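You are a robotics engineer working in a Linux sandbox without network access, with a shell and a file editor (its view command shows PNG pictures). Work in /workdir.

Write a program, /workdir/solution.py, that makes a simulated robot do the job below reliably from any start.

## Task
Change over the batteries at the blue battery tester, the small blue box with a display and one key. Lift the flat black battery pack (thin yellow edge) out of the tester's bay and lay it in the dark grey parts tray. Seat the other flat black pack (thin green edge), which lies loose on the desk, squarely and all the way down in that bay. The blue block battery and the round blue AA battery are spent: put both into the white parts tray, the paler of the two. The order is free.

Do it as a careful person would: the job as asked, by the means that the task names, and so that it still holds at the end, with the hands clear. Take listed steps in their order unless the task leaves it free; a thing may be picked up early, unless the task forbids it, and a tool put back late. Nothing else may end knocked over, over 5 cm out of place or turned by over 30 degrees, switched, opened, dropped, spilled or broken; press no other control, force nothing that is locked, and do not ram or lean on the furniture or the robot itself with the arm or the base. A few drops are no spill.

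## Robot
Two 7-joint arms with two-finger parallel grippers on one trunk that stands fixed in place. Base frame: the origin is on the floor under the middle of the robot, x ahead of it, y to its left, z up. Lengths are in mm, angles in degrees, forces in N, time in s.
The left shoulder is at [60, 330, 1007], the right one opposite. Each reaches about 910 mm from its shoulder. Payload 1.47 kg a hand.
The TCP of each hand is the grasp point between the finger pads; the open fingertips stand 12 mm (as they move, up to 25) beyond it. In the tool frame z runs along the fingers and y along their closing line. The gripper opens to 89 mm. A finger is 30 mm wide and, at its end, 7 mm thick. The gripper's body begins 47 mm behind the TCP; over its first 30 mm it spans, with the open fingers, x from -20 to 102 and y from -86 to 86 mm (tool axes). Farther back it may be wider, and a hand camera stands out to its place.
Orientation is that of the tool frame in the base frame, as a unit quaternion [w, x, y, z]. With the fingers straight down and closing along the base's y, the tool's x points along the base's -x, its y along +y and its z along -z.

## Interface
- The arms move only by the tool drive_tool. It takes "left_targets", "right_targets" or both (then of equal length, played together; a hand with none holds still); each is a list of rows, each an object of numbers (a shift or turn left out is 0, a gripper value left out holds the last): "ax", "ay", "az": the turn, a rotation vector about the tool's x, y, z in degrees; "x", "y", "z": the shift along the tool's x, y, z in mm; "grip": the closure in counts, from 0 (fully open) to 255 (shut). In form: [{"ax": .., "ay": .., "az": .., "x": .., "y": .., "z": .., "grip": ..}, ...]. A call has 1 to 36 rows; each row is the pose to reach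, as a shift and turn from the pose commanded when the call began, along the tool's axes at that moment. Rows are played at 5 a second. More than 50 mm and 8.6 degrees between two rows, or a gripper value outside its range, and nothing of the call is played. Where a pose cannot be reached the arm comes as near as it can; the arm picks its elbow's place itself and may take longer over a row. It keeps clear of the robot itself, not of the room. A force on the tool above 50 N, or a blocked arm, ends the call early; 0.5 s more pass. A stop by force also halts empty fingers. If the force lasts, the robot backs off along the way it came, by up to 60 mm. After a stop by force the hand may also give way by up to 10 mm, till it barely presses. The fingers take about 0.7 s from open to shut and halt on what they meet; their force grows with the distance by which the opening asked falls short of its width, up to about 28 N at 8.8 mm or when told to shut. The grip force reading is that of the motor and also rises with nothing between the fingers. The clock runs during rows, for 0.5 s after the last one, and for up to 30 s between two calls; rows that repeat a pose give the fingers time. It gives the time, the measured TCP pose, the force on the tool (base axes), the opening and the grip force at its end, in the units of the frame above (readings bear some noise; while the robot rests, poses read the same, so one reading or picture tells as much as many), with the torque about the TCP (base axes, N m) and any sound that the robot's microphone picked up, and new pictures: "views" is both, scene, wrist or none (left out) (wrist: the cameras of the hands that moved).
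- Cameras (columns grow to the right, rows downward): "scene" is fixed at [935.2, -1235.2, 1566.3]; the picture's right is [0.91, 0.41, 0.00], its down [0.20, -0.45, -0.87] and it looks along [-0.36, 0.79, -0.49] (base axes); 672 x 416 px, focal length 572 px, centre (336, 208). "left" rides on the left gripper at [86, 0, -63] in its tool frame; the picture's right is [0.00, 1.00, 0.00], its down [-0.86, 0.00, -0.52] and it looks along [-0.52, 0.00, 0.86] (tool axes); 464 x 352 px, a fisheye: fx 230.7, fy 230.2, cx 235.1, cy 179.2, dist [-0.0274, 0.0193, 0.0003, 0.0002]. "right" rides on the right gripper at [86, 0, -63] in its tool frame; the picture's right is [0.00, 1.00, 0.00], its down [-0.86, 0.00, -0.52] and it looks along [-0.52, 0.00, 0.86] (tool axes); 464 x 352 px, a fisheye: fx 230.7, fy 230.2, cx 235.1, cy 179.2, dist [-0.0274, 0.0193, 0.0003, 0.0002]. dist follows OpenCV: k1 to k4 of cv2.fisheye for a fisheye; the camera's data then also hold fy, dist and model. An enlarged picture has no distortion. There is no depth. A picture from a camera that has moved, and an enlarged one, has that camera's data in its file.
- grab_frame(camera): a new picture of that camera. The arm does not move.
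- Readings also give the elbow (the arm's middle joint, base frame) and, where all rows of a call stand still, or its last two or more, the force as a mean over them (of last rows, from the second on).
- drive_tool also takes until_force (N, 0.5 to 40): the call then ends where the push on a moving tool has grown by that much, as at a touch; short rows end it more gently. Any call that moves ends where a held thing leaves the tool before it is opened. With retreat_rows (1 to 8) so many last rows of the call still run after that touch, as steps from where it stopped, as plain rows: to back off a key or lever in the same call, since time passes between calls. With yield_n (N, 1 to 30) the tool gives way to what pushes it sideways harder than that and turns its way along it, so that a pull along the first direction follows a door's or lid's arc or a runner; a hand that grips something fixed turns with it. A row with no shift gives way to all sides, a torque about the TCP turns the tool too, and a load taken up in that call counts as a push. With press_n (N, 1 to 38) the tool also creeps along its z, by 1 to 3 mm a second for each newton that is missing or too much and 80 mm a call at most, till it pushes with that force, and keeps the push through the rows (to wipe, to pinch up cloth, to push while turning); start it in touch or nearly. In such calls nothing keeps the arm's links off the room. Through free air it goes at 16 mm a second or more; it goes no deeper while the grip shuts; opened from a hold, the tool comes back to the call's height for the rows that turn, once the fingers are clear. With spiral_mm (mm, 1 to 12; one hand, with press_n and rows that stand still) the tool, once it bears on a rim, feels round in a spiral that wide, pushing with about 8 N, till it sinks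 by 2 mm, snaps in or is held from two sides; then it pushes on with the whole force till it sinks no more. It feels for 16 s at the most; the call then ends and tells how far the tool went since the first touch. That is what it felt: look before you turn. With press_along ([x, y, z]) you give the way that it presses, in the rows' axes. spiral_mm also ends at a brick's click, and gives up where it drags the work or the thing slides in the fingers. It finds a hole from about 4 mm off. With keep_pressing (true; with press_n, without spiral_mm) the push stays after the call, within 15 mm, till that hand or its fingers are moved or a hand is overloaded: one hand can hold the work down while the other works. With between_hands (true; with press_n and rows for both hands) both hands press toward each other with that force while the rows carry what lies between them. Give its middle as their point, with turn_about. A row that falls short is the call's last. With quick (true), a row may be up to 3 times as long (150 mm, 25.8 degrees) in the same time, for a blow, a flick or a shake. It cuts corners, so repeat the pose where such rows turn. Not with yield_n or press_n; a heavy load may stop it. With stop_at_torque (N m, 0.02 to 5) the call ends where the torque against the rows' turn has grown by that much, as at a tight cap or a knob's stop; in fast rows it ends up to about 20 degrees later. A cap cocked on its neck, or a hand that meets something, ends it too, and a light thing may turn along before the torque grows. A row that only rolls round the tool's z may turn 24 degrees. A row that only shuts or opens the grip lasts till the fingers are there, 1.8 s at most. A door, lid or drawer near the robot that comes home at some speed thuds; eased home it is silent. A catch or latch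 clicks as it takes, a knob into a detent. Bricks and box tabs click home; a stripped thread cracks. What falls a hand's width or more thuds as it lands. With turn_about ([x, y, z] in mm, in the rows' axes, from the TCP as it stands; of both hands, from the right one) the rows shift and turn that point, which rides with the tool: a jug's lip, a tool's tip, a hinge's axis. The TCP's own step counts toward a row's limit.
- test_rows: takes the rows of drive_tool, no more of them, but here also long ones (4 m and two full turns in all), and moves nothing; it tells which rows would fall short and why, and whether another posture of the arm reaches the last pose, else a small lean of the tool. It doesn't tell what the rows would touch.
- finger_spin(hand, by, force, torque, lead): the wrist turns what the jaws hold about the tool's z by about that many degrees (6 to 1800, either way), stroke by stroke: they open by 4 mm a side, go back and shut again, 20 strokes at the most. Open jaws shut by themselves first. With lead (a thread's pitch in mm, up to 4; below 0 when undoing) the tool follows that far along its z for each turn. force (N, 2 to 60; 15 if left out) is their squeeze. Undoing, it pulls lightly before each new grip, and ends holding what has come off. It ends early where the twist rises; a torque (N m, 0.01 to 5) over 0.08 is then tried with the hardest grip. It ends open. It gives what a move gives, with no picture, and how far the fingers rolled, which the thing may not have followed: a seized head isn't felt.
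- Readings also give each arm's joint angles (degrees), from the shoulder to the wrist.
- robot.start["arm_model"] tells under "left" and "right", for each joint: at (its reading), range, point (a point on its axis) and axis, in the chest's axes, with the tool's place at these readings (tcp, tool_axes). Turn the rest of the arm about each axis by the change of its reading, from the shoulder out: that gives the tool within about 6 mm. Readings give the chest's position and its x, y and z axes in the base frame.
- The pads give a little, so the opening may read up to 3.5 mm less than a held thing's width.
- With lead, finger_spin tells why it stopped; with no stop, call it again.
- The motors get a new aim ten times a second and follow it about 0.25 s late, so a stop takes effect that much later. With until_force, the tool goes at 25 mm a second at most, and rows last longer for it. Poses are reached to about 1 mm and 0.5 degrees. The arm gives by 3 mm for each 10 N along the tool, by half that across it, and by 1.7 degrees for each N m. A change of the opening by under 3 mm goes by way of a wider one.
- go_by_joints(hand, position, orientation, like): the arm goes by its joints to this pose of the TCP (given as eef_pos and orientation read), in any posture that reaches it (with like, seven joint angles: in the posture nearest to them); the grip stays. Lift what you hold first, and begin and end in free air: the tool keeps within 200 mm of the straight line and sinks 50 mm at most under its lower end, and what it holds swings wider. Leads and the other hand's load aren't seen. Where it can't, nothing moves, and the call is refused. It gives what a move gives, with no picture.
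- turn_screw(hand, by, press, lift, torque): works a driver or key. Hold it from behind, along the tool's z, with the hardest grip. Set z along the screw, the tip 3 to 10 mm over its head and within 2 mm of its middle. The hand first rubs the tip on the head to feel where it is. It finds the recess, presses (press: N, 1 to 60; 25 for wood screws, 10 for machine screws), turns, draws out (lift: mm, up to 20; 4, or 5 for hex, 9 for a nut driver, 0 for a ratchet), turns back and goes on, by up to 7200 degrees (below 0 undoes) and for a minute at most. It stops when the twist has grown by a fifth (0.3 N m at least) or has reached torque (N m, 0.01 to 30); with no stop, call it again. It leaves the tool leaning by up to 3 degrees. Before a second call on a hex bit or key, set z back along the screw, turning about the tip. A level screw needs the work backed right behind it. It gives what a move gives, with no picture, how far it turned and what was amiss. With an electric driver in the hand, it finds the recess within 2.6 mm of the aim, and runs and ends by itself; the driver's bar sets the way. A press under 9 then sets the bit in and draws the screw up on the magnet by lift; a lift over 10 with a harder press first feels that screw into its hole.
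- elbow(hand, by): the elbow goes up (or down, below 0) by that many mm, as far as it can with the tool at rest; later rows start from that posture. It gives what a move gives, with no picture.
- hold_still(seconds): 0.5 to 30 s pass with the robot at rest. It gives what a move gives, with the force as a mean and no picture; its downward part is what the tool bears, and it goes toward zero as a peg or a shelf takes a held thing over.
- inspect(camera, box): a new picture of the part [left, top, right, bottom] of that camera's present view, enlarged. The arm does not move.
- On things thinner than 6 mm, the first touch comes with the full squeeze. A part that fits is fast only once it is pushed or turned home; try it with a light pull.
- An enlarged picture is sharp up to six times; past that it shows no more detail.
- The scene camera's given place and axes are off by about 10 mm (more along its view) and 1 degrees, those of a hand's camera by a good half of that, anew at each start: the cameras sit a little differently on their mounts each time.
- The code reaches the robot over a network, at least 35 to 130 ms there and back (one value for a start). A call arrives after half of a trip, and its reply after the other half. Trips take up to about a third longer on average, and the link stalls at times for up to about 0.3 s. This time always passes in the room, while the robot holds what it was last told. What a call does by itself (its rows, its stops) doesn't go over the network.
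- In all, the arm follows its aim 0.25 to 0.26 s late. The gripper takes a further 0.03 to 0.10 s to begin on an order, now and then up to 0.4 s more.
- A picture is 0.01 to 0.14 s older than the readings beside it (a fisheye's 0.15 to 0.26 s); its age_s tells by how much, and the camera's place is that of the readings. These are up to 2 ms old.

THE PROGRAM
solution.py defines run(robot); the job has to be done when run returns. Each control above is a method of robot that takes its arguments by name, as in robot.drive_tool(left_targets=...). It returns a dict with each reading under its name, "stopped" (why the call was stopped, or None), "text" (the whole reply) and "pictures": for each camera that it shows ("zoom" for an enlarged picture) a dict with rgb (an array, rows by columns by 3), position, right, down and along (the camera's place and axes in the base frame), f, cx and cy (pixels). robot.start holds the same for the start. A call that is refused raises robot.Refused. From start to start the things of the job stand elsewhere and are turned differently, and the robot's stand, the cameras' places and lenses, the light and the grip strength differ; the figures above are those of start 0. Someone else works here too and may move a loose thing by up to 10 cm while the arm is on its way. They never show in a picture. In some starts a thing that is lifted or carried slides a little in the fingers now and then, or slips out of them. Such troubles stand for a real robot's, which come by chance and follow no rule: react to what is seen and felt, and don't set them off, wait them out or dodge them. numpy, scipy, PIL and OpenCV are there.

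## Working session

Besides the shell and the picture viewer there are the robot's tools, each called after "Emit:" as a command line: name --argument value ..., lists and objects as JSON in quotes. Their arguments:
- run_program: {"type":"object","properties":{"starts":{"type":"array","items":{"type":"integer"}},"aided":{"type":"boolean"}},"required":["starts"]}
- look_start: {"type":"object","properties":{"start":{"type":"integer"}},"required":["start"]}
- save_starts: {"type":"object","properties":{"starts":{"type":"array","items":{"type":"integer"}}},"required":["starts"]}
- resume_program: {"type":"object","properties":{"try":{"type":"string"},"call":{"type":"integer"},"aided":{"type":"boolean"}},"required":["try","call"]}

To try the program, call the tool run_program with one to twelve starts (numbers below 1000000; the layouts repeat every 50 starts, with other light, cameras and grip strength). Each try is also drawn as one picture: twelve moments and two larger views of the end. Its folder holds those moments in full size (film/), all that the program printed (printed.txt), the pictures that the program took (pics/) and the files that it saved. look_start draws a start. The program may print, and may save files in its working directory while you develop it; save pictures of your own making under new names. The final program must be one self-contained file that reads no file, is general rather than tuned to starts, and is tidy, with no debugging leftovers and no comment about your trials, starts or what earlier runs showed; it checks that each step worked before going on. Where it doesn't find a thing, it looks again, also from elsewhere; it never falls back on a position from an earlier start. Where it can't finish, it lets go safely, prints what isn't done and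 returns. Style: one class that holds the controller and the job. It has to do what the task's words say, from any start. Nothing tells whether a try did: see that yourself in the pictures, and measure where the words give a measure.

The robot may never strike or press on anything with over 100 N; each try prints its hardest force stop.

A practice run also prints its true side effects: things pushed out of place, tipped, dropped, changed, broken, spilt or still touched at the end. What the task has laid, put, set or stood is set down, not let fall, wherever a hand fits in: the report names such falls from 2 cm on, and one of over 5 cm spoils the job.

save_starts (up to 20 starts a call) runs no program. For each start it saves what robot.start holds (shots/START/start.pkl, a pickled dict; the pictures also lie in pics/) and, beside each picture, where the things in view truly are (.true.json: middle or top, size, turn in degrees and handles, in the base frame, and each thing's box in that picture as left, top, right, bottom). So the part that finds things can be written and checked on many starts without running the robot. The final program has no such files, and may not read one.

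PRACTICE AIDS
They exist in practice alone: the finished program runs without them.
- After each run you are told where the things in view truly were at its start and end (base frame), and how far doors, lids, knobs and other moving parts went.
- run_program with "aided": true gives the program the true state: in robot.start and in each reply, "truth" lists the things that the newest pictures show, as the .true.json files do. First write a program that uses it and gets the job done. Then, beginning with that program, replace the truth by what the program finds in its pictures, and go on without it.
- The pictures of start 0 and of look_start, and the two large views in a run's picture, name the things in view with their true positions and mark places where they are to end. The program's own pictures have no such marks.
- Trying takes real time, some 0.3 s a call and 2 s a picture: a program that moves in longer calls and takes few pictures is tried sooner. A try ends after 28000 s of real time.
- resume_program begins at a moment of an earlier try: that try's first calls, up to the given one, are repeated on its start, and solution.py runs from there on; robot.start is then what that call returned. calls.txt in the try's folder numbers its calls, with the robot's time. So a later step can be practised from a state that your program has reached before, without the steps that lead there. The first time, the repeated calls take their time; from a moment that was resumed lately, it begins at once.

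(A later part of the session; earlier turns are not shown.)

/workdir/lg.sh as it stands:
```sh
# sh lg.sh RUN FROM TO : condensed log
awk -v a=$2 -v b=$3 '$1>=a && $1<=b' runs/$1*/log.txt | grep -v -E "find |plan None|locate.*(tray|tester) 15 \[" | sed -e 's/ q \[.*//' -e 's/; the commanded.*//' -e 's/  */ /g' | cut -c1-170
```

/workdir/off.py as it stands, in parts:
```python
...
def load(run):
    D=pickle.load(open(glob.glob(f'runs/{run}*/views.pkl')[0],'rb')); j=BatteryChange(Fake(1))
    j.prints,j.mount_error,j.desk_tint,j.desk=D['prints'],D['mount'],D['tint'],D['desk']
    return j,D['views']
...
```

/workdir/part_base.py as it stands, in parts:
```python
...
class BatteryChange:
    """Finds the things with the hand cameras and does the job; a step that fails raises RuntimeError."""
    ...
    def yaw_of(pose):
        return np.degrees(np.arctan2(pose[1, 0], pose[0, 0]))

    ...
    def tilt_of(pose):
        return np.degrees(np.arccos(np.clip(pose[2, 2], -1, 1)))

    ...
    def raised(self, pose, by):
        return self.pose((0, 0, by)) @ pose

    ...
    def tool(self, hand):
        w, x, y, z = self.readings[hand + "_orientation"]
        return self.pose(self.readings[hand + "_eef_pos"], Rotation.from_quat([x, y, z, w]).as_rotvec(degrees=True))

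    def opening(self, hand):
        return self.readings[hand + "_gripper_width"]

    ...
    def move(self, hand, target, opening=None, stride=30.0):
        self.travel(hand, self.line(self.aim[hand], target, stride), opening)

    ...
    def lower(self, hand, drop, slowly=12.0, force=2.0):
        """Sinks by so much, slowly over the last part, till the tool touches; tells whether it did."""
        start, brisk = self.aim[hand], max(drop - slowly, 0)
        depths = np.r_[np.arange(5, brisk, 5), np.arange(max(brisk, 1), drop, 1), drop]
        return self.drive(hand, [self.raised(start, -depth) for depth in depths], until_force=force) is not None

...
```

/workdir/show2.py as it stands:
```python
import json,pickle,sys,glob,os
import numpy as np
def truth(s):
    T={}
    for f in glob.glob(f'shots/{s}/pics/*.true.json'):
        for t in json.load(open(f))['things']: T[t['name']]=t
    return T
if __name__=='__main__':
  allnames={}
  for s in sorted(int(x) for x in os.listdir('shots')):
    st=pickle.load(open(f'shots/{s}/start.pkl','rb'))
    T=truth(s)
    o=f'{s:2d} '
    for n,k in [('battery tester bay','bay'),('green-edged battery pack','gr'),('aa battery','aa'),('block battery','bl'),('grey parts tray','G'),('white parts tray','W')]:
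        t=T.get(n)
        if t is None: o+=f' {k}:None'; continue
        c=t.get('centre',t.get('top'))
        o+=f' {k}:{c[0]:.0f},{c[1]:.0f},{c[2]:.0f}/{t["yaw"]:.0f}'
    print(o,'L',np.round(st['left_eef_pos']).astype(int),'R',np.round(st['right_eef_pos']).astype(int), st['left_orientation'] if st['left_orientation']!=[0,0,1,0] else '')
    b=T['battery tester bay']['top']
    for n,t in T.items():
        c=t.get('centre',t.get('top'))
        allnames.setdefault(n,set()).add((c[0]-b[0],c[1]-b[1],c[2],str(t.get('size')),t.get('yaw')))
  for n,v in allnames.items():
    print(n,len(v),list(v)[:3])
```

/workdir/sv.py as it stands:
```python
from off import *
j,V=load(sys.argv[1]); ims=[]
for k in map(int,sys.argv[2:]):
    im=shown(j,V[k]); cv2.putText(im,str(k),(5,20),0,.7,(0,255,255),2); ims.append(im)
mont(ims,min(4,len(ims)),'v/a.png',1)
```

```bash
cd /workdir && cp part_base.py v/part_base_014.py && cp part_job.py v/part_job_014.py && python3 - <<'E'
import json,glob,collections
names=collections.defaultdict(list)
for f in glob.glob('shots/*/pics/*scene.true.json'):
    D=json.load(open(f))
    L=D if isinstance(D,list) else D.get('things',D)
    for t in L:
        names[t['name']].append(t)
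import numpy as np
for n,L in names.items():
    c=np.array([t.get('centre',t.get('top',[0,0,0])) for t in L],float)
    print(n,len(L),c.min(0),c.max(0),L[0].get('size'),L[0].get('foot_top_z'))
E
```

```text
yellow-edged battery pack 50 [ 732. -150.  767.] [832. -50. 767.] [53.0, 35.0, 7.0] [764.0, 771.0]
grey parts tray 50 [ 452. -434.  751.] [692. -42. 751.] [100.0, 70.0] None
green-edged battery pack 50 [ 433. -364.  753.] [725. 137. 753.] [53.0, 35.0, 7.0] [750.0, 757.0]
battery tester bay 50 [ 732. -150.  764.] [832. -50. 764.] [55.0, 37.0] None
block battery 50 [616. 150. 759.] [716. 250. 759.] [26.0, 18.0, 48.0] [750.0, 767.0]
white parts tray 50 [458. -52. 751.] [724. 410. 751.] [100.0, 70.0] None
aa battery 50 [609. -87. 757.] [759. 163. 757.] [50.0, 14.0, 15.0] [750.0, 764.0]
parts tray 95 [ 452. -434.  758.] [724. 410. 758.] [110.0, 80.0, 16.0] [750.0, 766.0]
test key 32 [ 695. -174.  768.] [795. -74. 768.] None None
red circuit board 14 [ 715. -370.  753.] [ 815. -270.  753.] [64.0, 42.0, 6.0] [750.0, 756.0]
battery tester 19 [ 720. -150.  759.] [820. -50. 759.] [84.0, 88.0, 18.0] [750.0, 768.0]
antistatic brush 11 [ 698. -474.  758.] [ 798. -374.  758.] [138.0, 14.0, 17.0] [750.0, 767.0]
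pair of tweezers 24 [732.   1. 755.] [782. 101. 755.] [114.0, 3.0, 10.0] [750.0, 760.0]
tweezer leg 21 [728. -12. 755.] [778.  88. 755.] None None
thumb stick 36 [726. 176. 781.] [837. 276. 784.] None None
ribbon cable 11 [754. 154. 773.] [804. 254. 773.] None None
ribbon loop 12 [771. 144. 776.] [821. 194. 776.] None None
opened gamepad 9 [766. 182. 764.] [816. 232. 764.] [147.0, 121.0, 31.0] [741.0, 788.0]
flex contact pad 2 [846. 171. 775.] [846. 171. 775.] None None
key board 2 [856. 207. 768.] [856. 207. 768.] [57.0, 83.0, 3.0] [763.0, 772.0]
flex tail 1 [873. 223. 782.] [873. 223. 782.] None None
swivel cap 2 [779.  99. 758.] [779.  99. 758.] None None
heat key 1 [ 787. -534.  770.] [ 787. -534.  770.] None None
```

```bash
cd /workdir && cat t6.py; sh lg.sh 014_start207 230 330 | head -70
```

```text
from off import *
from show2 import truth
def gs(j,p):
    if not p: return 'None'
    g,pl=p; return f"{g['hand'][0]}{j.yaw_of(g['tool']):.0f}/{180-j.tilt_of(g['tool']):.0f}c{g['cost']:.1f}"
for n in range(50):
    j=BatteryChange(Fake(n)); T=truth(n)
    for name in SIZE: j.things[name]=true_pose(j,T,name)
    def free(name):
        pose=j.things[name]; bx=j.things['tester'][0,3]+12
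        pts=[np.array([x,y,757.]) for x in np.arange(bx-280,bx-90,20) for y in np.arange(-400,400,20)]
        pts=[p for p in pts if all(j.outside(q,SIZE[o],p)>48 for o,q in j.things.items() if o!=name) and np.abs(p[:2]-(pose[:2,3]+(600,0))/2).max()<170]
        return sorted(pts,key=lambda s:np.linalg.norm(s-pose[:3,3]))
    j.free_spots=free
    out=f'{n:2d} '; t=time.time()
    for name in GOAL:
        for k in range(3):
            start=j.things[name]
            p=j.plan(name,start,j.usable(name,start,j.grasps(name)),j.places(name))
            d=p is None
            if d:
                try: p=j.detour(name)
                except RuntimeError: out+=f' {name[:2]}:FAIL'; break
            j.things[name]=p[1]; out+=f' {name[:2]}:'+gs(j,p)+(f'->({p[1][0,3]:.0f},{p[1][1,3]:.0f})' if d else '')
            if not d: break
    print(out,f'{time.time()-t:.1f}s',flush=True)
231 273.2 plan left turn 90 lean 0 -> [580.2 249.7 764.6] yaw -100.0 tilt 0.0 
231 273.2 plan left turn 180 lean 0 -> [597. 366.1 765.6] yaw 120.6 tilt 0.0 
231 273.2 detour left turn 90 lean 0 -> [580.2 249.7 764.6] yaw -100.0 tilt 0.0 
235 278.5 locate #78 l AA battery 15 [600.8 298.2 764.6] yaw -53.8 tilt 0.0 true [607.0, 290.0, 757.0] yaw 123.0 tilt 51 z [747.0, 767.0] 
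235 278.5 pick AA battery
237 282.5 lower 42.0 touched True F [-1.0, -0.6, -0.1] z 785.7 
237 282.5 -> pick raised RuntimeError('the fingers met something beside it')
237 282.5 -> transfer raised RuntimeError('the fingers met something beside it')
237 282.5 recover
242 287.7 locate #79 l block battery 15 [636.4 303.4 767.8] yaw 115.7 tilt 0.0 true [635.0, 306.0, 759.0] yaw -154.0 tilt 90 z [750.0, 767.0] 
242 287.7 locate #79 l AA battery 15 [597.6 294.6 764.6] yaw -57.5 tilt 0.0 true [602.0, 286.0, 757.0] yaw 123.0 tilt 97 z [749.0, 765.0] 
243 287.7 locate #80 l white tray 20 [577.3 353.3 766.3] yaw 30.9 tilt 0.0 true [577.0, 354.0, 751.0] yaw -149.0 tilt None z None 
246 290.2 locate #81 l block battery 15 [636.2 304.1 767.8] yaw 116.5 tilt 0.0 true [635.0, 306.0, 759.0] yaw -154.0 tilt 90 z [750.0, 767.0] 
246 290.2 locate #81 l AA battery 15 [602. 288.4 764.6] yaw 122.9 tilt 0.0 true [602.0, 286.0, 757.0] yaw 123.0 tilt 97 z [749.0, 765.0] 
247 290.2 locate #82 l AA battery 20 [601.7 287.6 764.6] yaw 122.8 tilt 0.0 true [602.0, 286.0, 757.0] yaw 123.0 tilt 97 z [749.0, 765.0] 
247 290.2 is_home AA battery False 
247 290.2 transfer AA battery
247 290.2 plan left turn 180 lean 0 -> [596.9 366.1 765.6] yaw 120.2 tilt 0.0 
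251 295.2 locate #83 l AA battery 15 [599.3 291.7 764.6] yaw 123.9 tilt 0.0 true [602.0, 286.0, 757.0] yaw 123.0 tilt 97 z [749.0, 765.0] 
251 295.2 pick AA battery
253 298.9 lower 41.2 touched True F [0.1, -0.5, -0.3] z 784.7 
253 298.9 -> pick raised RuntimeError('the fingers met something beside it')
253 298.9 -> transfer raised RuntimeError('the fingers met something beside it')
253 298.9 recover
258 304.6 locate #84 l block battery 15 [636.7 303.8 767.8] yaw 116.0 tilt 0.0 true [635.0, 306.0, 759.0] yaw -154.0 tilt 90 z [750.0, 767.0] 
258 304.6 locate #84 l AA battery 15 [603.6 286.6 764.6] yaw 123.8 tilt 0.0 true [602.0, 286.0, 757.0] yaw 123.0 tilt 97 z [749.0, 765.0] 
259 304.6 locate #85 l white tray 20 [577.6 353.6 766.3] yaw 30.7 tilt 0.0 true [577.0, 354.0, 751.0] yaw -149.0 tilt None z None 
262 307.1 locate #86 l block battery 15 [636.2 303.9 767.8] yaw 116.4 tilt 0.0 true [635.0, 306.0, 759.0] yaw -154.0 tilt 90 z [750.0, 767.0] 
262 307.1 locate #86 l AA battery 15 [601.8 288.3 764.6] yaw 123.1 tilt 0.0 true [602.0, 286.0, 757.0] yaw 123.0 tilt 97 z [749.0, 765.0] 
263 307.1 locate #87 l AA battery 20 [601.5 287.7 764.6] yaw 123.2 tilt 0.0 true [602.0, 286.0, 757.0] yaw 123.0 tilt 97 z [749.0, 765.0] 
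263 307.1 is_home AA battery False 
263 307.1 bring_home yellow pack
267 310.8 locate #89 l grey tray 20 [ 542.1 -336.3 766.3] yaw 140.1 tilt 0.0 true [542.0, -336.0, 751.0] yaw 140.0 tilt None z None 
270 314.4 locate #90 l yellow pack 15 [ 782. -100. 771.4] yaw -0.4 tilt 0.0 true [782.0, -100.0, 767.0] yaw -90.0 tilt 0 z [764.0, 771.0] 
271 314.4 locate #91 l yellow pack 20 [ 781.7 -100.1 771.2] yaw -0.3 tilt 0.0 true [782.0, -100.0, 767.0] yaw -90.0 tilt 0 z [764.0, 771.0] 
271 314.4 is_home yellow pack False 
271 314.4 transfer yellow pack
271 314.4 plan right turn 0 lean 21 -> [ 542.1 -336.3 758.3] yaw -129.9 tilt 0.0 
276 322.2 locate #92 r yellow pack 15 [780.5 -99.8 771.6] yaw -0.3 tilt 0.0 true [782.0, -100.0, 767.0] yaw -90.0 tilt 0 z [764.0, 771.0] 
276 322.2 pick yellow pack
278 327.7 lower 43.1 touched True F [0.2, 0.1, 0.0] z 792.9 
280 330.5 pick yellow pack w 52.5 top 771.6 depth 3.1 F [0.5, -0.2, 2.6]
282 336.7 carry w 52.5
283 337.9 STAGED DROP yellow pack [ 565.3 -313.4 789.9]
284 339.7 -> transfer raised RuntimeError('staged drop')
284 339.7 recover
290 348.5 locate #93 r yellow pack 15 NO 
291 348.5 locate #94 r grey tray 20 [ 540.9 -335.4 766.3] yaw 140.0 tilt 0.0 true [542.0, -336.0, 751.0] yaw 140.0 tilt None z None 
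295 354.9 locate #95 l yellow pack 15 NO 
295 354.9 locate #95 l yellow pack 120 NO 
299 362.7 locate #96 r yellow pack 15 NO 
299 362.7 locate #96 r yellow pack 120 NO 
302 368.8 locate #97 r yellow pack 15 NO 
302 368.8 locate #97 r yellow pack 120 NO 
329 406.5 locate #105 l yellow pack 15 [ 579.7 -350.2 757.3] yaw 139.0 tilt 0.0 true [553.0, -346.0, 755.0] yaw 154.0 tilt 180 z [751.0, 758.0] 
330 406.5 locate #106 l yellow pack 20 [ 566. -352.4 757.3] yaw 53.6 tilt 0.0 true [553.0, -346.0, 755.0] yaw 154.0 tilt 180 z [751.0, 758.0] 
330 406.5 is_home yellow pack False [3.8s]
330 406.5 transfer yellow pack
330 406.5 plan right turn 0 lean 0 -> [ 542.7 -336.1 758.3] yaw 37.9 tilt 0.0 
```

```bash
cd /workdir && sh lg.sh 014_start207 140 232 | head -90; python3 sv.py 014_start207 78 80 82 83
```

```text
140 179.6 locate #42 l white tray 20 [586. 317. 766.3] yaw 29.8 tilt 0.0 true [586.0, 317.0, 751.0] yaw -150.0 tilt None z None 
143 182.9 locate #43 l block battery 15 [632.8 277.1 767.8] yaw -58.6 tilt 0.0 true [632.0, 280.0, 768.0] yaw -152.0 tilt 64 z [750.0, 787.0] 
144 182.9 locate #44 l block battery 20 [632.5 277. 767.8] yaw -60.2 tilt 0.0 true [632.0, 280.0, 768.0] yaw -152.0 tilt 64 z [750.0, 787.0] 
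144 182.9 is_home block battery False 
144 182.9 transfer block battery
144 182.9 plan left turn 0 lean 0 -> [602.3 328.1 768.8] yaw -60.0 tilt 0.0 
148 188.5 locate #45 l block battery 15 [628.8 288. 767.8] yaw -64.5 tilt 0.0 true [632.0, 280.0, 768.0] yaw -152.0 tilt 64 z [750.0, 787.0] 
148 188.5 -> transfer raised RuntimeError('it is no longer where it was')
148 188.5 recover
152 193.1 locate #46 l block battery 15 [633.8 276.7 767.8] yaw -57.7 tilt 0.0 true [632.0, 280.0, 768.0] yaw -152.0 tilt 64 z [750.0, 787.0] 
153 193.1 locate #47 l white tray 20 [586.1 317. 766.3] yaw 29.6 tilt 0.0 true [586.0, 317.0, 751.0] yaw -150.0 tilt None z None 
156 195.7 locate #48 l block battery 15 [632.8 277.2 767.8] yaw -58.4 tilt 0.0 true [632.0, 280.0, 768.0] yaw -152.0 tilt 64 z [750.0, 787.0] 
157 195.7 locate #49 l block battery 20 [632.5 277. 767.8] yaw -60.5 tilt 0.0 true [632.0, 280.0, 768.0] yaw -152.0 tilt 64 z [750.0, 787.0] 
157 195.7 is_home block battery False 
157 195.7 transfer block battery
157 195.7 plan left turn 0 lean 0 -> [602.7 327.4 768.8] yaw -60.4 tilt 0.0 
161 200.6 locate #50 l block battery 15 [628.9 288. 767.8] yaw -64.3 tilt 0.0 true [632.0, 280.0, 768.0] yaw -152.0 tilt 64 z [750.0, 787.0] 
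161 200.6 -> transfer raised RuntimeError('it is no longer where it was')
161 200.6 recover
165 205.2 locate #51 l block battery 15 [633.8 276.8 767.8] yaw -58.0 tilt 0.0 true [632.0, 280.0, 768.0] yaw -152.0 tilt 64 z [750.0, 787.0] 
166 205.2 locate #52 l white tray 20 [586.1 317. 766.3] yaw 29.6 tilt 0.0 true [586.0, 317.0, 751.0] yaw -150.0 tilt None z None 
169 207.7 locate #53 l block battery 15 [632.8 277.1 767.8] yaw -58.5 tilt 0.0 true [632.0, 280.0, 768.0] yaw -152.0 tilt 64 z [750.0, 787.0] 
170 207.7 locate #54 l block battery 20 [632.6 276.9 767.8] yaw -59.9 tilt 0.0 true [632.0, 280.0, 768.0] yaw -152.0 tilt 64 z [750.0, 787.0] 
170 207.7 is_home block battery False 
170 207.7 bring_home AA battery
173 211.0 locate #55 l block battery 15 [633.8 277.3 767.8] yaw -61.4 tilt 0.0 true [632.0, 280.0, 768.0] yaw -152.0 tilt 64 z [750.0, 787.0] 
174 211.0 locate #56 l white tray 20 [586.9 317.2 766.3] yaw 30.5 tilt 0.0 true [586.0, 317.0, 751.0] yaw -150.0 tilt None z None 
177 214.8 locate #57 l green pack 15 [587.6 26.5 756.2] yaw 4.7 tilt 0.0 true [588.0, 27.0, 753.0] yaw -85.0 tilt 0 z [750.0, 757.0] 
177 214.8 locate #57 l AA battery 15 [694.4 75.9 764.6] yaw 143.7 tilt 0.0 true [695.0, 75.0, 757.0] yaw 143.0 tilt 0 z [750.0, 764.0] 
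178 214.8 locate #58 l AA battery 20 [694.3 75.6 764.6] yaw 144.9 tilt 0.0 true [695.0, 75.0, 757.0] yaw 143.0 tilt 0 z [750.0, 764.0] 
178 214.8 is_home AA battery False 
178 214.8 transfer AA battery
178 214.8 plan left turn 180 lean 0 -> [606.7 328.9 765.6] yaw 120.5 tilt 0.0 
182 220.3 locate #59 l AA battery 15 [691. 77.9 764.6] yaw 144.4 tilt 0.0 true [695.0, 75.0, 757.0] yaw 143.0 tilt 0 z [750.0, 764.0] 
182 220.3 pick AA battery
184 225.6 lower 40.3 touched False F [0.6, -0.5, -0.4] z 776.2 
186 228.4 pick AA battery w 14.0 top 764.6 depth 13.5 F [0.5, 0.3, 0.1]
188 233.7 carry w 14.0
189 235.2 STAGED DROP AA battery [618.7 294.9 796.6]
190 236.9 -> transfer raised RuntimeError('staged drop')
190 236.9 recover
196 244.8 locate #60 l block battery 15 NO 
196 244.8 locate #60 l AA battery 15 [606.8 290.8 764.6] yaw 122.8 tilt 0.0 true [607.0, 290.0, 757.0] yaw 123.0 tilt 51 z [747.0, 767.0] 
197 244.8 locate #61 l white tray 20 [576.9 354.1 766.3] yaw 30.2 tilt 0.0 true [577.0, 354.0, 751.0] yaw -149.0 tilt None z None 
200 247.3 locate #62 l block battery 15 [630.9 290.5 767.8] yaw 28.3 tilt 0.0 true [635.0, 305.0, 759.0] yaw -154.0 tilt 90 z [750.0, 767.0] 
200 247.3 locate #62 l AA battery 15 NO 
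200 247.3 locate #62 l AA battery 120 NO 
203 251.3 locate #63 l block battery 15 [635.7 303.9 767.8] yaw 115.4 tilt 0.0 true [635.0, 305.0, 759.0] yaw -154.0 tilt 90 z [750.0, 767.0] 
203 251.3 locate #63 l AA battery 15 [606.8 291. 764.6] yaw 122.8 tilt 0.0 true [607.0, 290.0, 757.0] yaw 123.0 tilt 51 z [747.0, 767.0] 
204 251.3 locate #64 l AA battery 20 [606.7 290. 764.6] yaw 122.4 tilt 0.0 true [607.0, 290.0, 757.0] yaw 123.0 tilt 51 z [747.0, 767.0] 
204 251.3 is_home AA battery False 
204 251.3 transfer AA battery
204 251.3 detour AA battery
204 251.3 -> detour raised RuntimeError('no grip takes it to its place')
204 251.3 -> transfer raised RuntimeError('no grip takes it to its place')
204 251.3 recover
207 255.6 locate #65 l block battery 15 [636.1 303.3 767.8] yaw 115.0 tilt 0.0 true [635.0, 305.0, 759.0] yaw -154.0 tilt 90 z [750.0, 767.0] 
207 255.6 locate #65 l AA battery 15 [602.2 297.8 764.6] yaw -57.2 tilt 0.0 true [607.0, 290.0, 757.0] yaw 123.0 tilt 51 z [747.0, 767.0] 
208 255.6 locate #66 l white tray 20 [577.4 353.3 766.3] yaw 30.6 tilt 0.0 true [577.0, 354.0, 751.0] yaw -149.0 tilt None z None 
211 258.2 locate #67 l block battery 15 [635.7 303.7 767.8] yaw 114.7 tilt 0.0 true [635.0, 305.0, 759.0] yaw -154.0 tilt 90 z [750.0, 767.0] 
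211 258.2 locate #67 l AA battery 15 [606.3 291.2 764.6] yaw 122.8 tilt 0.0 true [607.0, 290.0, 757.0] yaw 123.0 tilt 51 z [747.0, 767.0] 
212 258.2 locate #68 l AA battery 20 [605.7 290.6 764.6] yaw 122.2 tilt 0.0 true [607.0, 290.0, 757.0] yaw 123.0 tilt 51 z [747.0, 767.0] 
212 258.2 is_home AA battery False 
212 258.2 transfer AA battery
212 258.2 detour AA battery
212 258.2 -> detour raised RuntimeError('no grip takes it to its place')
212 258.2 -> transfer raised RuntimeError('no grip takes it to its place')
212 258.2 recover
215 261.2 locate #69 l block battery 15 [636.3 303.6 767.8] yaw 114.7 tilt 0.0 true [635.0, 305.0, 759.0] yaw -154.0 tilt 90 z [750.0, 767.0] 
215 261.2 locate #69 l AA battery 15 [602.5 298.1 764.6] yaw -57.4 tilt 0.0 true [607.0, 290.0, 757.0] yaw 123.0 tilt 51 z [747.0, 767.0] 
216 261.2 locate #70 l white tray 20 [577.6 353.6 766.3] yaw 30.8 tilt 0.0 true [577.0, 354.0, 751.0] yaw -149.0 tilt None z None 
219 263.8 locate #71 l block battery 15 [635.9 303.6 767.8] yaw 114.5 tilt 0.0 true [635.0, 305.0, 759.0] yaw -154.0 tilt 90 z [750.0, 767.0] 
219 263.8 locate #71 l AA battery 15 [606.5 291.3 764.6] yaw 122.7 tilt 0.0 true [607.0, 290.0, 757.0] yaw 123.0 tilt 51 z [747.0, 767.0] 
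220 263.8 locate #72 l AA battery 20 [606.3 290.5 764.6] yaw 123.4 tilt 0.0 true [607.0, 290.0, 757.0] yaw 123.0 tilt 51 z [747.0, 767.0] 
220 263.8 is_home AA battery False 
220 263.8 transfer AA battery
220 263.8 detour AA battery
220 263.8 -> detour raised RuntimeError('no grip takes it to its place')
220 263.8 -> transfer raised RuntimeError('no grip takes it to its place')
220 263.8 recover
223 266.7 locate #73 l block battery 15 [636.3 303.5 767.8] yaw 114.8 tilt 0.0 true [635.0, 305.0, 759.0] yaw -154.0 tilt 90 z [750.0, 767.0] 
223 266.7 locate #73 l AA battery 15 [607.7 289.6 764.6] yaw 122.1 tilt 0.0 true [607.0, 290.0, 757.0] yaw 123.0 tilt 51 z [747.0, 767.0] 
224 266.7 locate #74 l white tray 20 [577.5 353.5 766.3] yaw 30.8 tilt 0.0 true [577.0, 354.0, 751.0] yaw -149.0 tilt None z None 
227 269.3 locate #75 l block battery 15 [635.8 303.8 767.8] yaw 114.6 tilt 0.0 true [635.0, 305.0, 759.0] yaw -154.0 tilt 90 z [750.0, 767.0] 
227 269.3 locate #75 l AA battery 15 [606.2 291.7 764.6] yaw 123.1 tilt 0.0 true [607.0, 290.0, 757.0] yaw 123.0 tilt 51 z [747.0, 767.0] 
228 269.3 locate #76 l AA battery 20 [600.5 299.5 764.6] yaw -58.0 tilt 0.0 true [607.0, 290.0, 757.0] yaw 123.0 tilt 51 z [747.0, 767.0] 
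228 269.3 is_home AA battery False 
228 269.3 transfer AA battery
228 269.3 detour AA battery
231 273.2 plan left turn 90 lean 0 -> [580.2 249.7 764.6] yaw -100.0 tilt 0.0 
```

View /workdir/v/a.png

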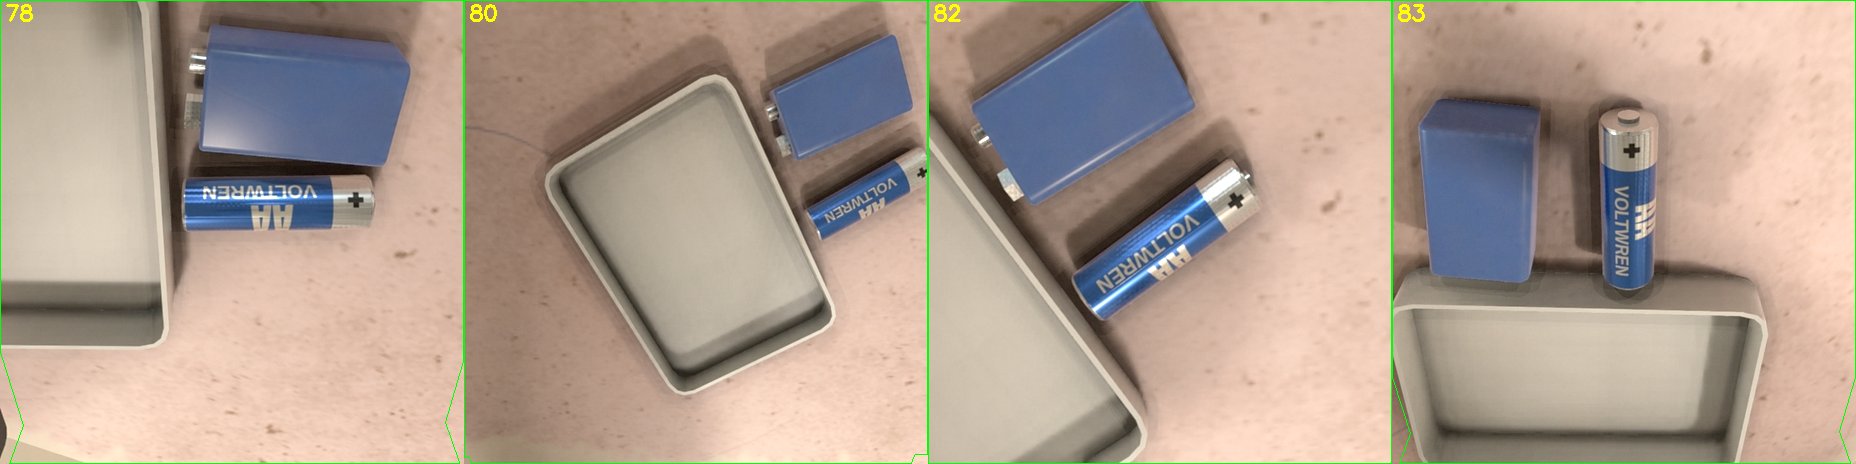

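```bash
cd /workdir && for f in runs/01*/log.txt; do grep -A2 -E " pick (AA|block|green)[a-z ]*$" $f | grep -E "pick .* (battery|pack)$|lower" | awk '{ if ($3=="pick") n=$4; else printf "%s:%s:%s ", n, $6, $NF }'; echo $f | cut -c6-17; done; grep -E "^25[1-4] " runs/014_start207/log.txt | cut -c1-250; grep -E "^ *25[2-4]" runs/014_start207/calls.txt | cut -c1-300
```

```text
block:True:774.9 AA:True:775.3 AA:True:775.2 AA:True:775.3 AA:True:775.2 AA:True:775.2 green:True:771.7 green:True:771.6 green:True:771.6 green:True:772.0 green:True:771.6 green:True:771.7 AA:True:775.5 AA:True:775.4 AA:True:775.3 AA:True:775.4 AA:True:775.3 AA:True:775.3 green:True:771.7 green:True:771.7 green:True:771.6 green:True:771.6 green:True:771.7 green:True:771.9 AA:True:775.2 AA:True:775.2 AA:True:775.4 AA:True:775.2 AA:True:775.3 AA:True:775.4 green:True:771.8 green:True:771.6 green:True:771.6 green:True:771.7 green:True:771.8 green:True:771.6 010_start51/
011_start51/
block:False:777.2 AA:True:775.4 green:False:774.4 012_start51/
block:False:777.5 AA:True:775.4 green:False:779.2 green:False:777.8 012_start88/
block:False:775.9 AA:True:775.4 green:False:777.4 green:False:777.4 green:False:779.2 green:False:777.1 green:False:776.7 green:False:778.9 green:False:777.3 green:False:778.6 green:False:777.3 green:False:777.4 green:False:777.8 green:False:776.8 green:False:778.8 green:False:777.3 green:False:777.8 012_start91/
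block:False:778.3 AA:True:777.1 AA:False:776.9 green:False:771.7 green:False:776.5 012_start96/
block:False:777.0 block:False:778.1 block:False:779.2 AA:False:779.7 green:False:777.4 013_start105
block:False:777.1 AA:False:779.9 green:False:778.9 013_start115
block:False:777.5 AA:False:776.1 green:False:779.1 green:False:776.6 013_start138
block:False:776.4 AA:True:775.2 green:False:773.5 green:False:776.5 013_start141
block:False:777.7 AA:False:778.4 green:False:773.1 green:False:776.7 013_start148
block:False:777.5 AA:False:776.8 green:False:777.0 013_start153
block:False:777.1 AA:False:777.4 green:False:777.6 green:False:777.8 013_start158
block:False:776.7 AA:False:776.1 green:False:772.0 green:False:772.3 013_start167
block:False:777.2 AA:True:775.2 AA:False:780.9 green:False:773.7 green:False:773.3 014_start201
block:False:776.4 block:False:777.8 AA:False:776.2 AA:True:785.7 AA:True:784.7 green:False:776.2 green:False:794.0 block:False:776.2 AA:False:776.1 014_start207
block:False:777.0 block:False:774.7 block:False:777.0 AA:False:775.3 AA:True:775.3 green:False:774.5 014_start212
block:False:776.0 block:False:776.3 AA:False:778.5 AA:False:780.0 green:False:773.0 green:False:777.4 green:False:773.0 green:False:773.9 green:False:777.1 green:False:777.8 green:False:777.5 014_start224
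251  295.2     locate #83 l AA battery 15 [599.3 291.7 764.6] yaw 123.9 tilt 0.0 true [602.0, 286.0, 757.0] yaw 123.0 tilt 97 z [749.0, 765.0] 
251  295.2     pick AA battery
253  298.9       lower 41.2 touched True F [0.1, -0.5, -0.3] z 784.7 
253  298.9       -> pick raised RuntimeError('the fingers met something beside it')
253  298.9     -> transfer raised RuntimeError('the fingers met something beside it')
253  298.9   recover
253  298.9   find white tray
252 296.3 s drive_tool
253 298.9 s drive_tool
254 300.1 s drive_tool
```

```bash
cd /workdir && cp solution.py v/solution_014.py && cat part_base.py part_vision.py part_find.py part_job.py > solution.py && cat >> solution.py <<'E'

def run(robot):
    class P:
        Refused=robot.Refused
        start=robot.start
        def __getattr__(s,n): return getattr(robot,n)
    j=BatteryChange(P()); h='left'
    np.set_printoptions(suppress=True,precision=1)
    print(j.tool(h)[:3,3], j.yaw_of(j.tool(h)), j.tilt_of(j.tool(h)), j.opening(h))
    j.move(h,j.raised(j.aim[h],-20))
    t=j.lower(h,21,slowly=21)
    print(t,j.tool(h)[:3,3],j.opening(h),j.readings[h+'_wrist_force'],j.readings[h+'_ft_torque'],j.readings['stopped'])
    robot.hold_still(seconds=0.7)
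    robot.grab_frame(camera='left')
    robot.inspect(camera='left',box=[140,130,330,320])
E
```

```text
(no output)
```

Emit:
resume_program --try "014_start207" --call 252

```text
start 207: the program ran to its end; ended at 296 s after 5 calls; force stops 0; side effects: none; picture: runs/015_start207/film.png
truly, at the start (base frame, mm): yellow-edged battery pack middle [782.0, -100.0, 767.0], turned -90.0 degrees; grey parts tray top [542.0, -336.0, 751.0], turned 140.0 degrees; green-edged battery pack middle [588.0, 27.0, 753.0], turned -85.0 degrees; battery tester bay top [782.0, -100.0, 764.0], turned -90.0 degrees; block battery middle [666.0, 200.0, 759.0], turned -90.0 degrees; white parts tray top [587.0, 316.0, 751.0], turned -151.0 degrees; aa battery middle [695.0, 75.0, 757.0], turned 143.0 degrees; parts tray middle [542.0, -336.0, 758.0], turned 140.0 degrees; parts tray middle [587.0, 316.0, 758.0], turned -151.0 degrees; test key middle [745.0, -124.0, 768.0], slid to -0.0 (shut 0.0, open 2.0); red circuit board middle [765.0, -320.0, 753.0], turned -90.0 degrees; battery tester middle [770.0, -100.0, 759.0], turned -90.0 degrees; antistatic brush middle [748.0, -424.0, 758.0], turned -82.0 degrees
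truly, at the end (base frame, mm): yellow-edged battery pack middle [782.0, -100.0, 767.0], turned -90.0 degrees; grey parts tray top [542.0, -336.0, 751.0], turned 140.0 degrees; green-edged battery pack middle [588.0, 27.0, 753.0], turned -85.0 degrees; battery tester bay top [782.0, -100.0, 764.0], turned -90.0 degrees; block battery middle [643.0, 295.0, 759.0], turned -179.0 degrees; white parts tray top [578.0, 346.0, 751.0], turned -144.0 degrees; aa battery middle [610.0, 297.0, 757.0], turned 62.0 degrees; parts tray middle [578.0, 346.0, 758.0], turned -144.0 degrees; thumb stick middle [776.0, 226.0, 781.0], turned to 0.0 degrees (shut 0.0, open 20.0); opened gamepad middle [816.0, 232.0, 764.0], turned -90.0 degrees; thumb stick middle [837.0, 258.0, 784.0], turned to 0.0 degrees (shut 0.0, open 20.0); ribbon loop middle [821.0, 194.0, 776.0], turned to -0.0 degrees (shut 0.0, open 50.0); key board middle [856.0, 207.0, 768.0], turned -90.0 degrees; flex contact pad middle [846.0, 171.0, 775.0], turned to 2.1 degrees (shut 0.0, open 50.0); flex tail middle [873.0, 223.0, 782.0], turned to -0.0 degrees (shut 0.0, open 50.0); swivel cap middle [829.0, 99.0, 758.0], turned to -0.0 degrees (shut 0.0, open 360.0)
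truly, parts that move: test key slides from 0 (shut) to 2 (open) mm: -0 at the start, -0 to -0 on the way, -0 at the end; tweezer leg turns from 0 (shut) to 4 (open) degrees: -0 at the start, -0 to -0 on the way, -0 at the end; swivel cap turns from 0 (shut) to 360 (open) degrees: -0 at the start, -0 to -0 on the way, -0 at the end; flex contact pad turns from 0 (shut) to 50 (open) degrees: 2.1 at the start, 2.1 to 2.1 on the way, 2.1 at the end; thumb stick turns from 0 (shut) to 20 (open) degrees: 0 at the start, 0 to 0 on the way, 0 at the end; ribbon loop turns from 0 (shut) to 50 (open) degrees: -0 at the start, -0 to -0 on the way, -0 at the end; thumb stick turns from 0 (shut) to 20 (open) degrees: 0 at the start, 0 to 0 on the way, 0 at the end; flex tail turns from 0 (shut) to 50 (open) degrees: -0 at the start, -0 to -0 on the way, -0 at the end
[602.  287.8 816.8] -57.385623690204156 179.8853814833493 22.9
True [602.3 286.7 789.4] 22.9 [0.5, 0.4, -0.1] [-0.01, 0.01, -0.02] stopped in row 11 (left hand): the force on the tool changed by as much as was asked; the commanded pose now lies on the row's line, as far along as the tool got
```

```bash
cd /workdir && ls runs/015_start207/pics | tail -5; python3 - <<'E'
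import glob,cv2,numpy as np
fs=sorted(glob.glob('runs/015_start207/pics/*.png'))[-2:]
ims=[cv2.imread(f) for f in fs]
ims=[cv2.resize(i,(int(i.shape[1]*600/i.shape[0]),600),interpolation=cv2.INTER_CUBIC) for i in ims]
cv2.imwrite('v/a.png',np.hstack([(255*(i/255.)**.7).astype(np.uint8) for i in ims]))
E
```

```text
291_left.json
291_left.png
292_zoom.json
292_zoom.png
```

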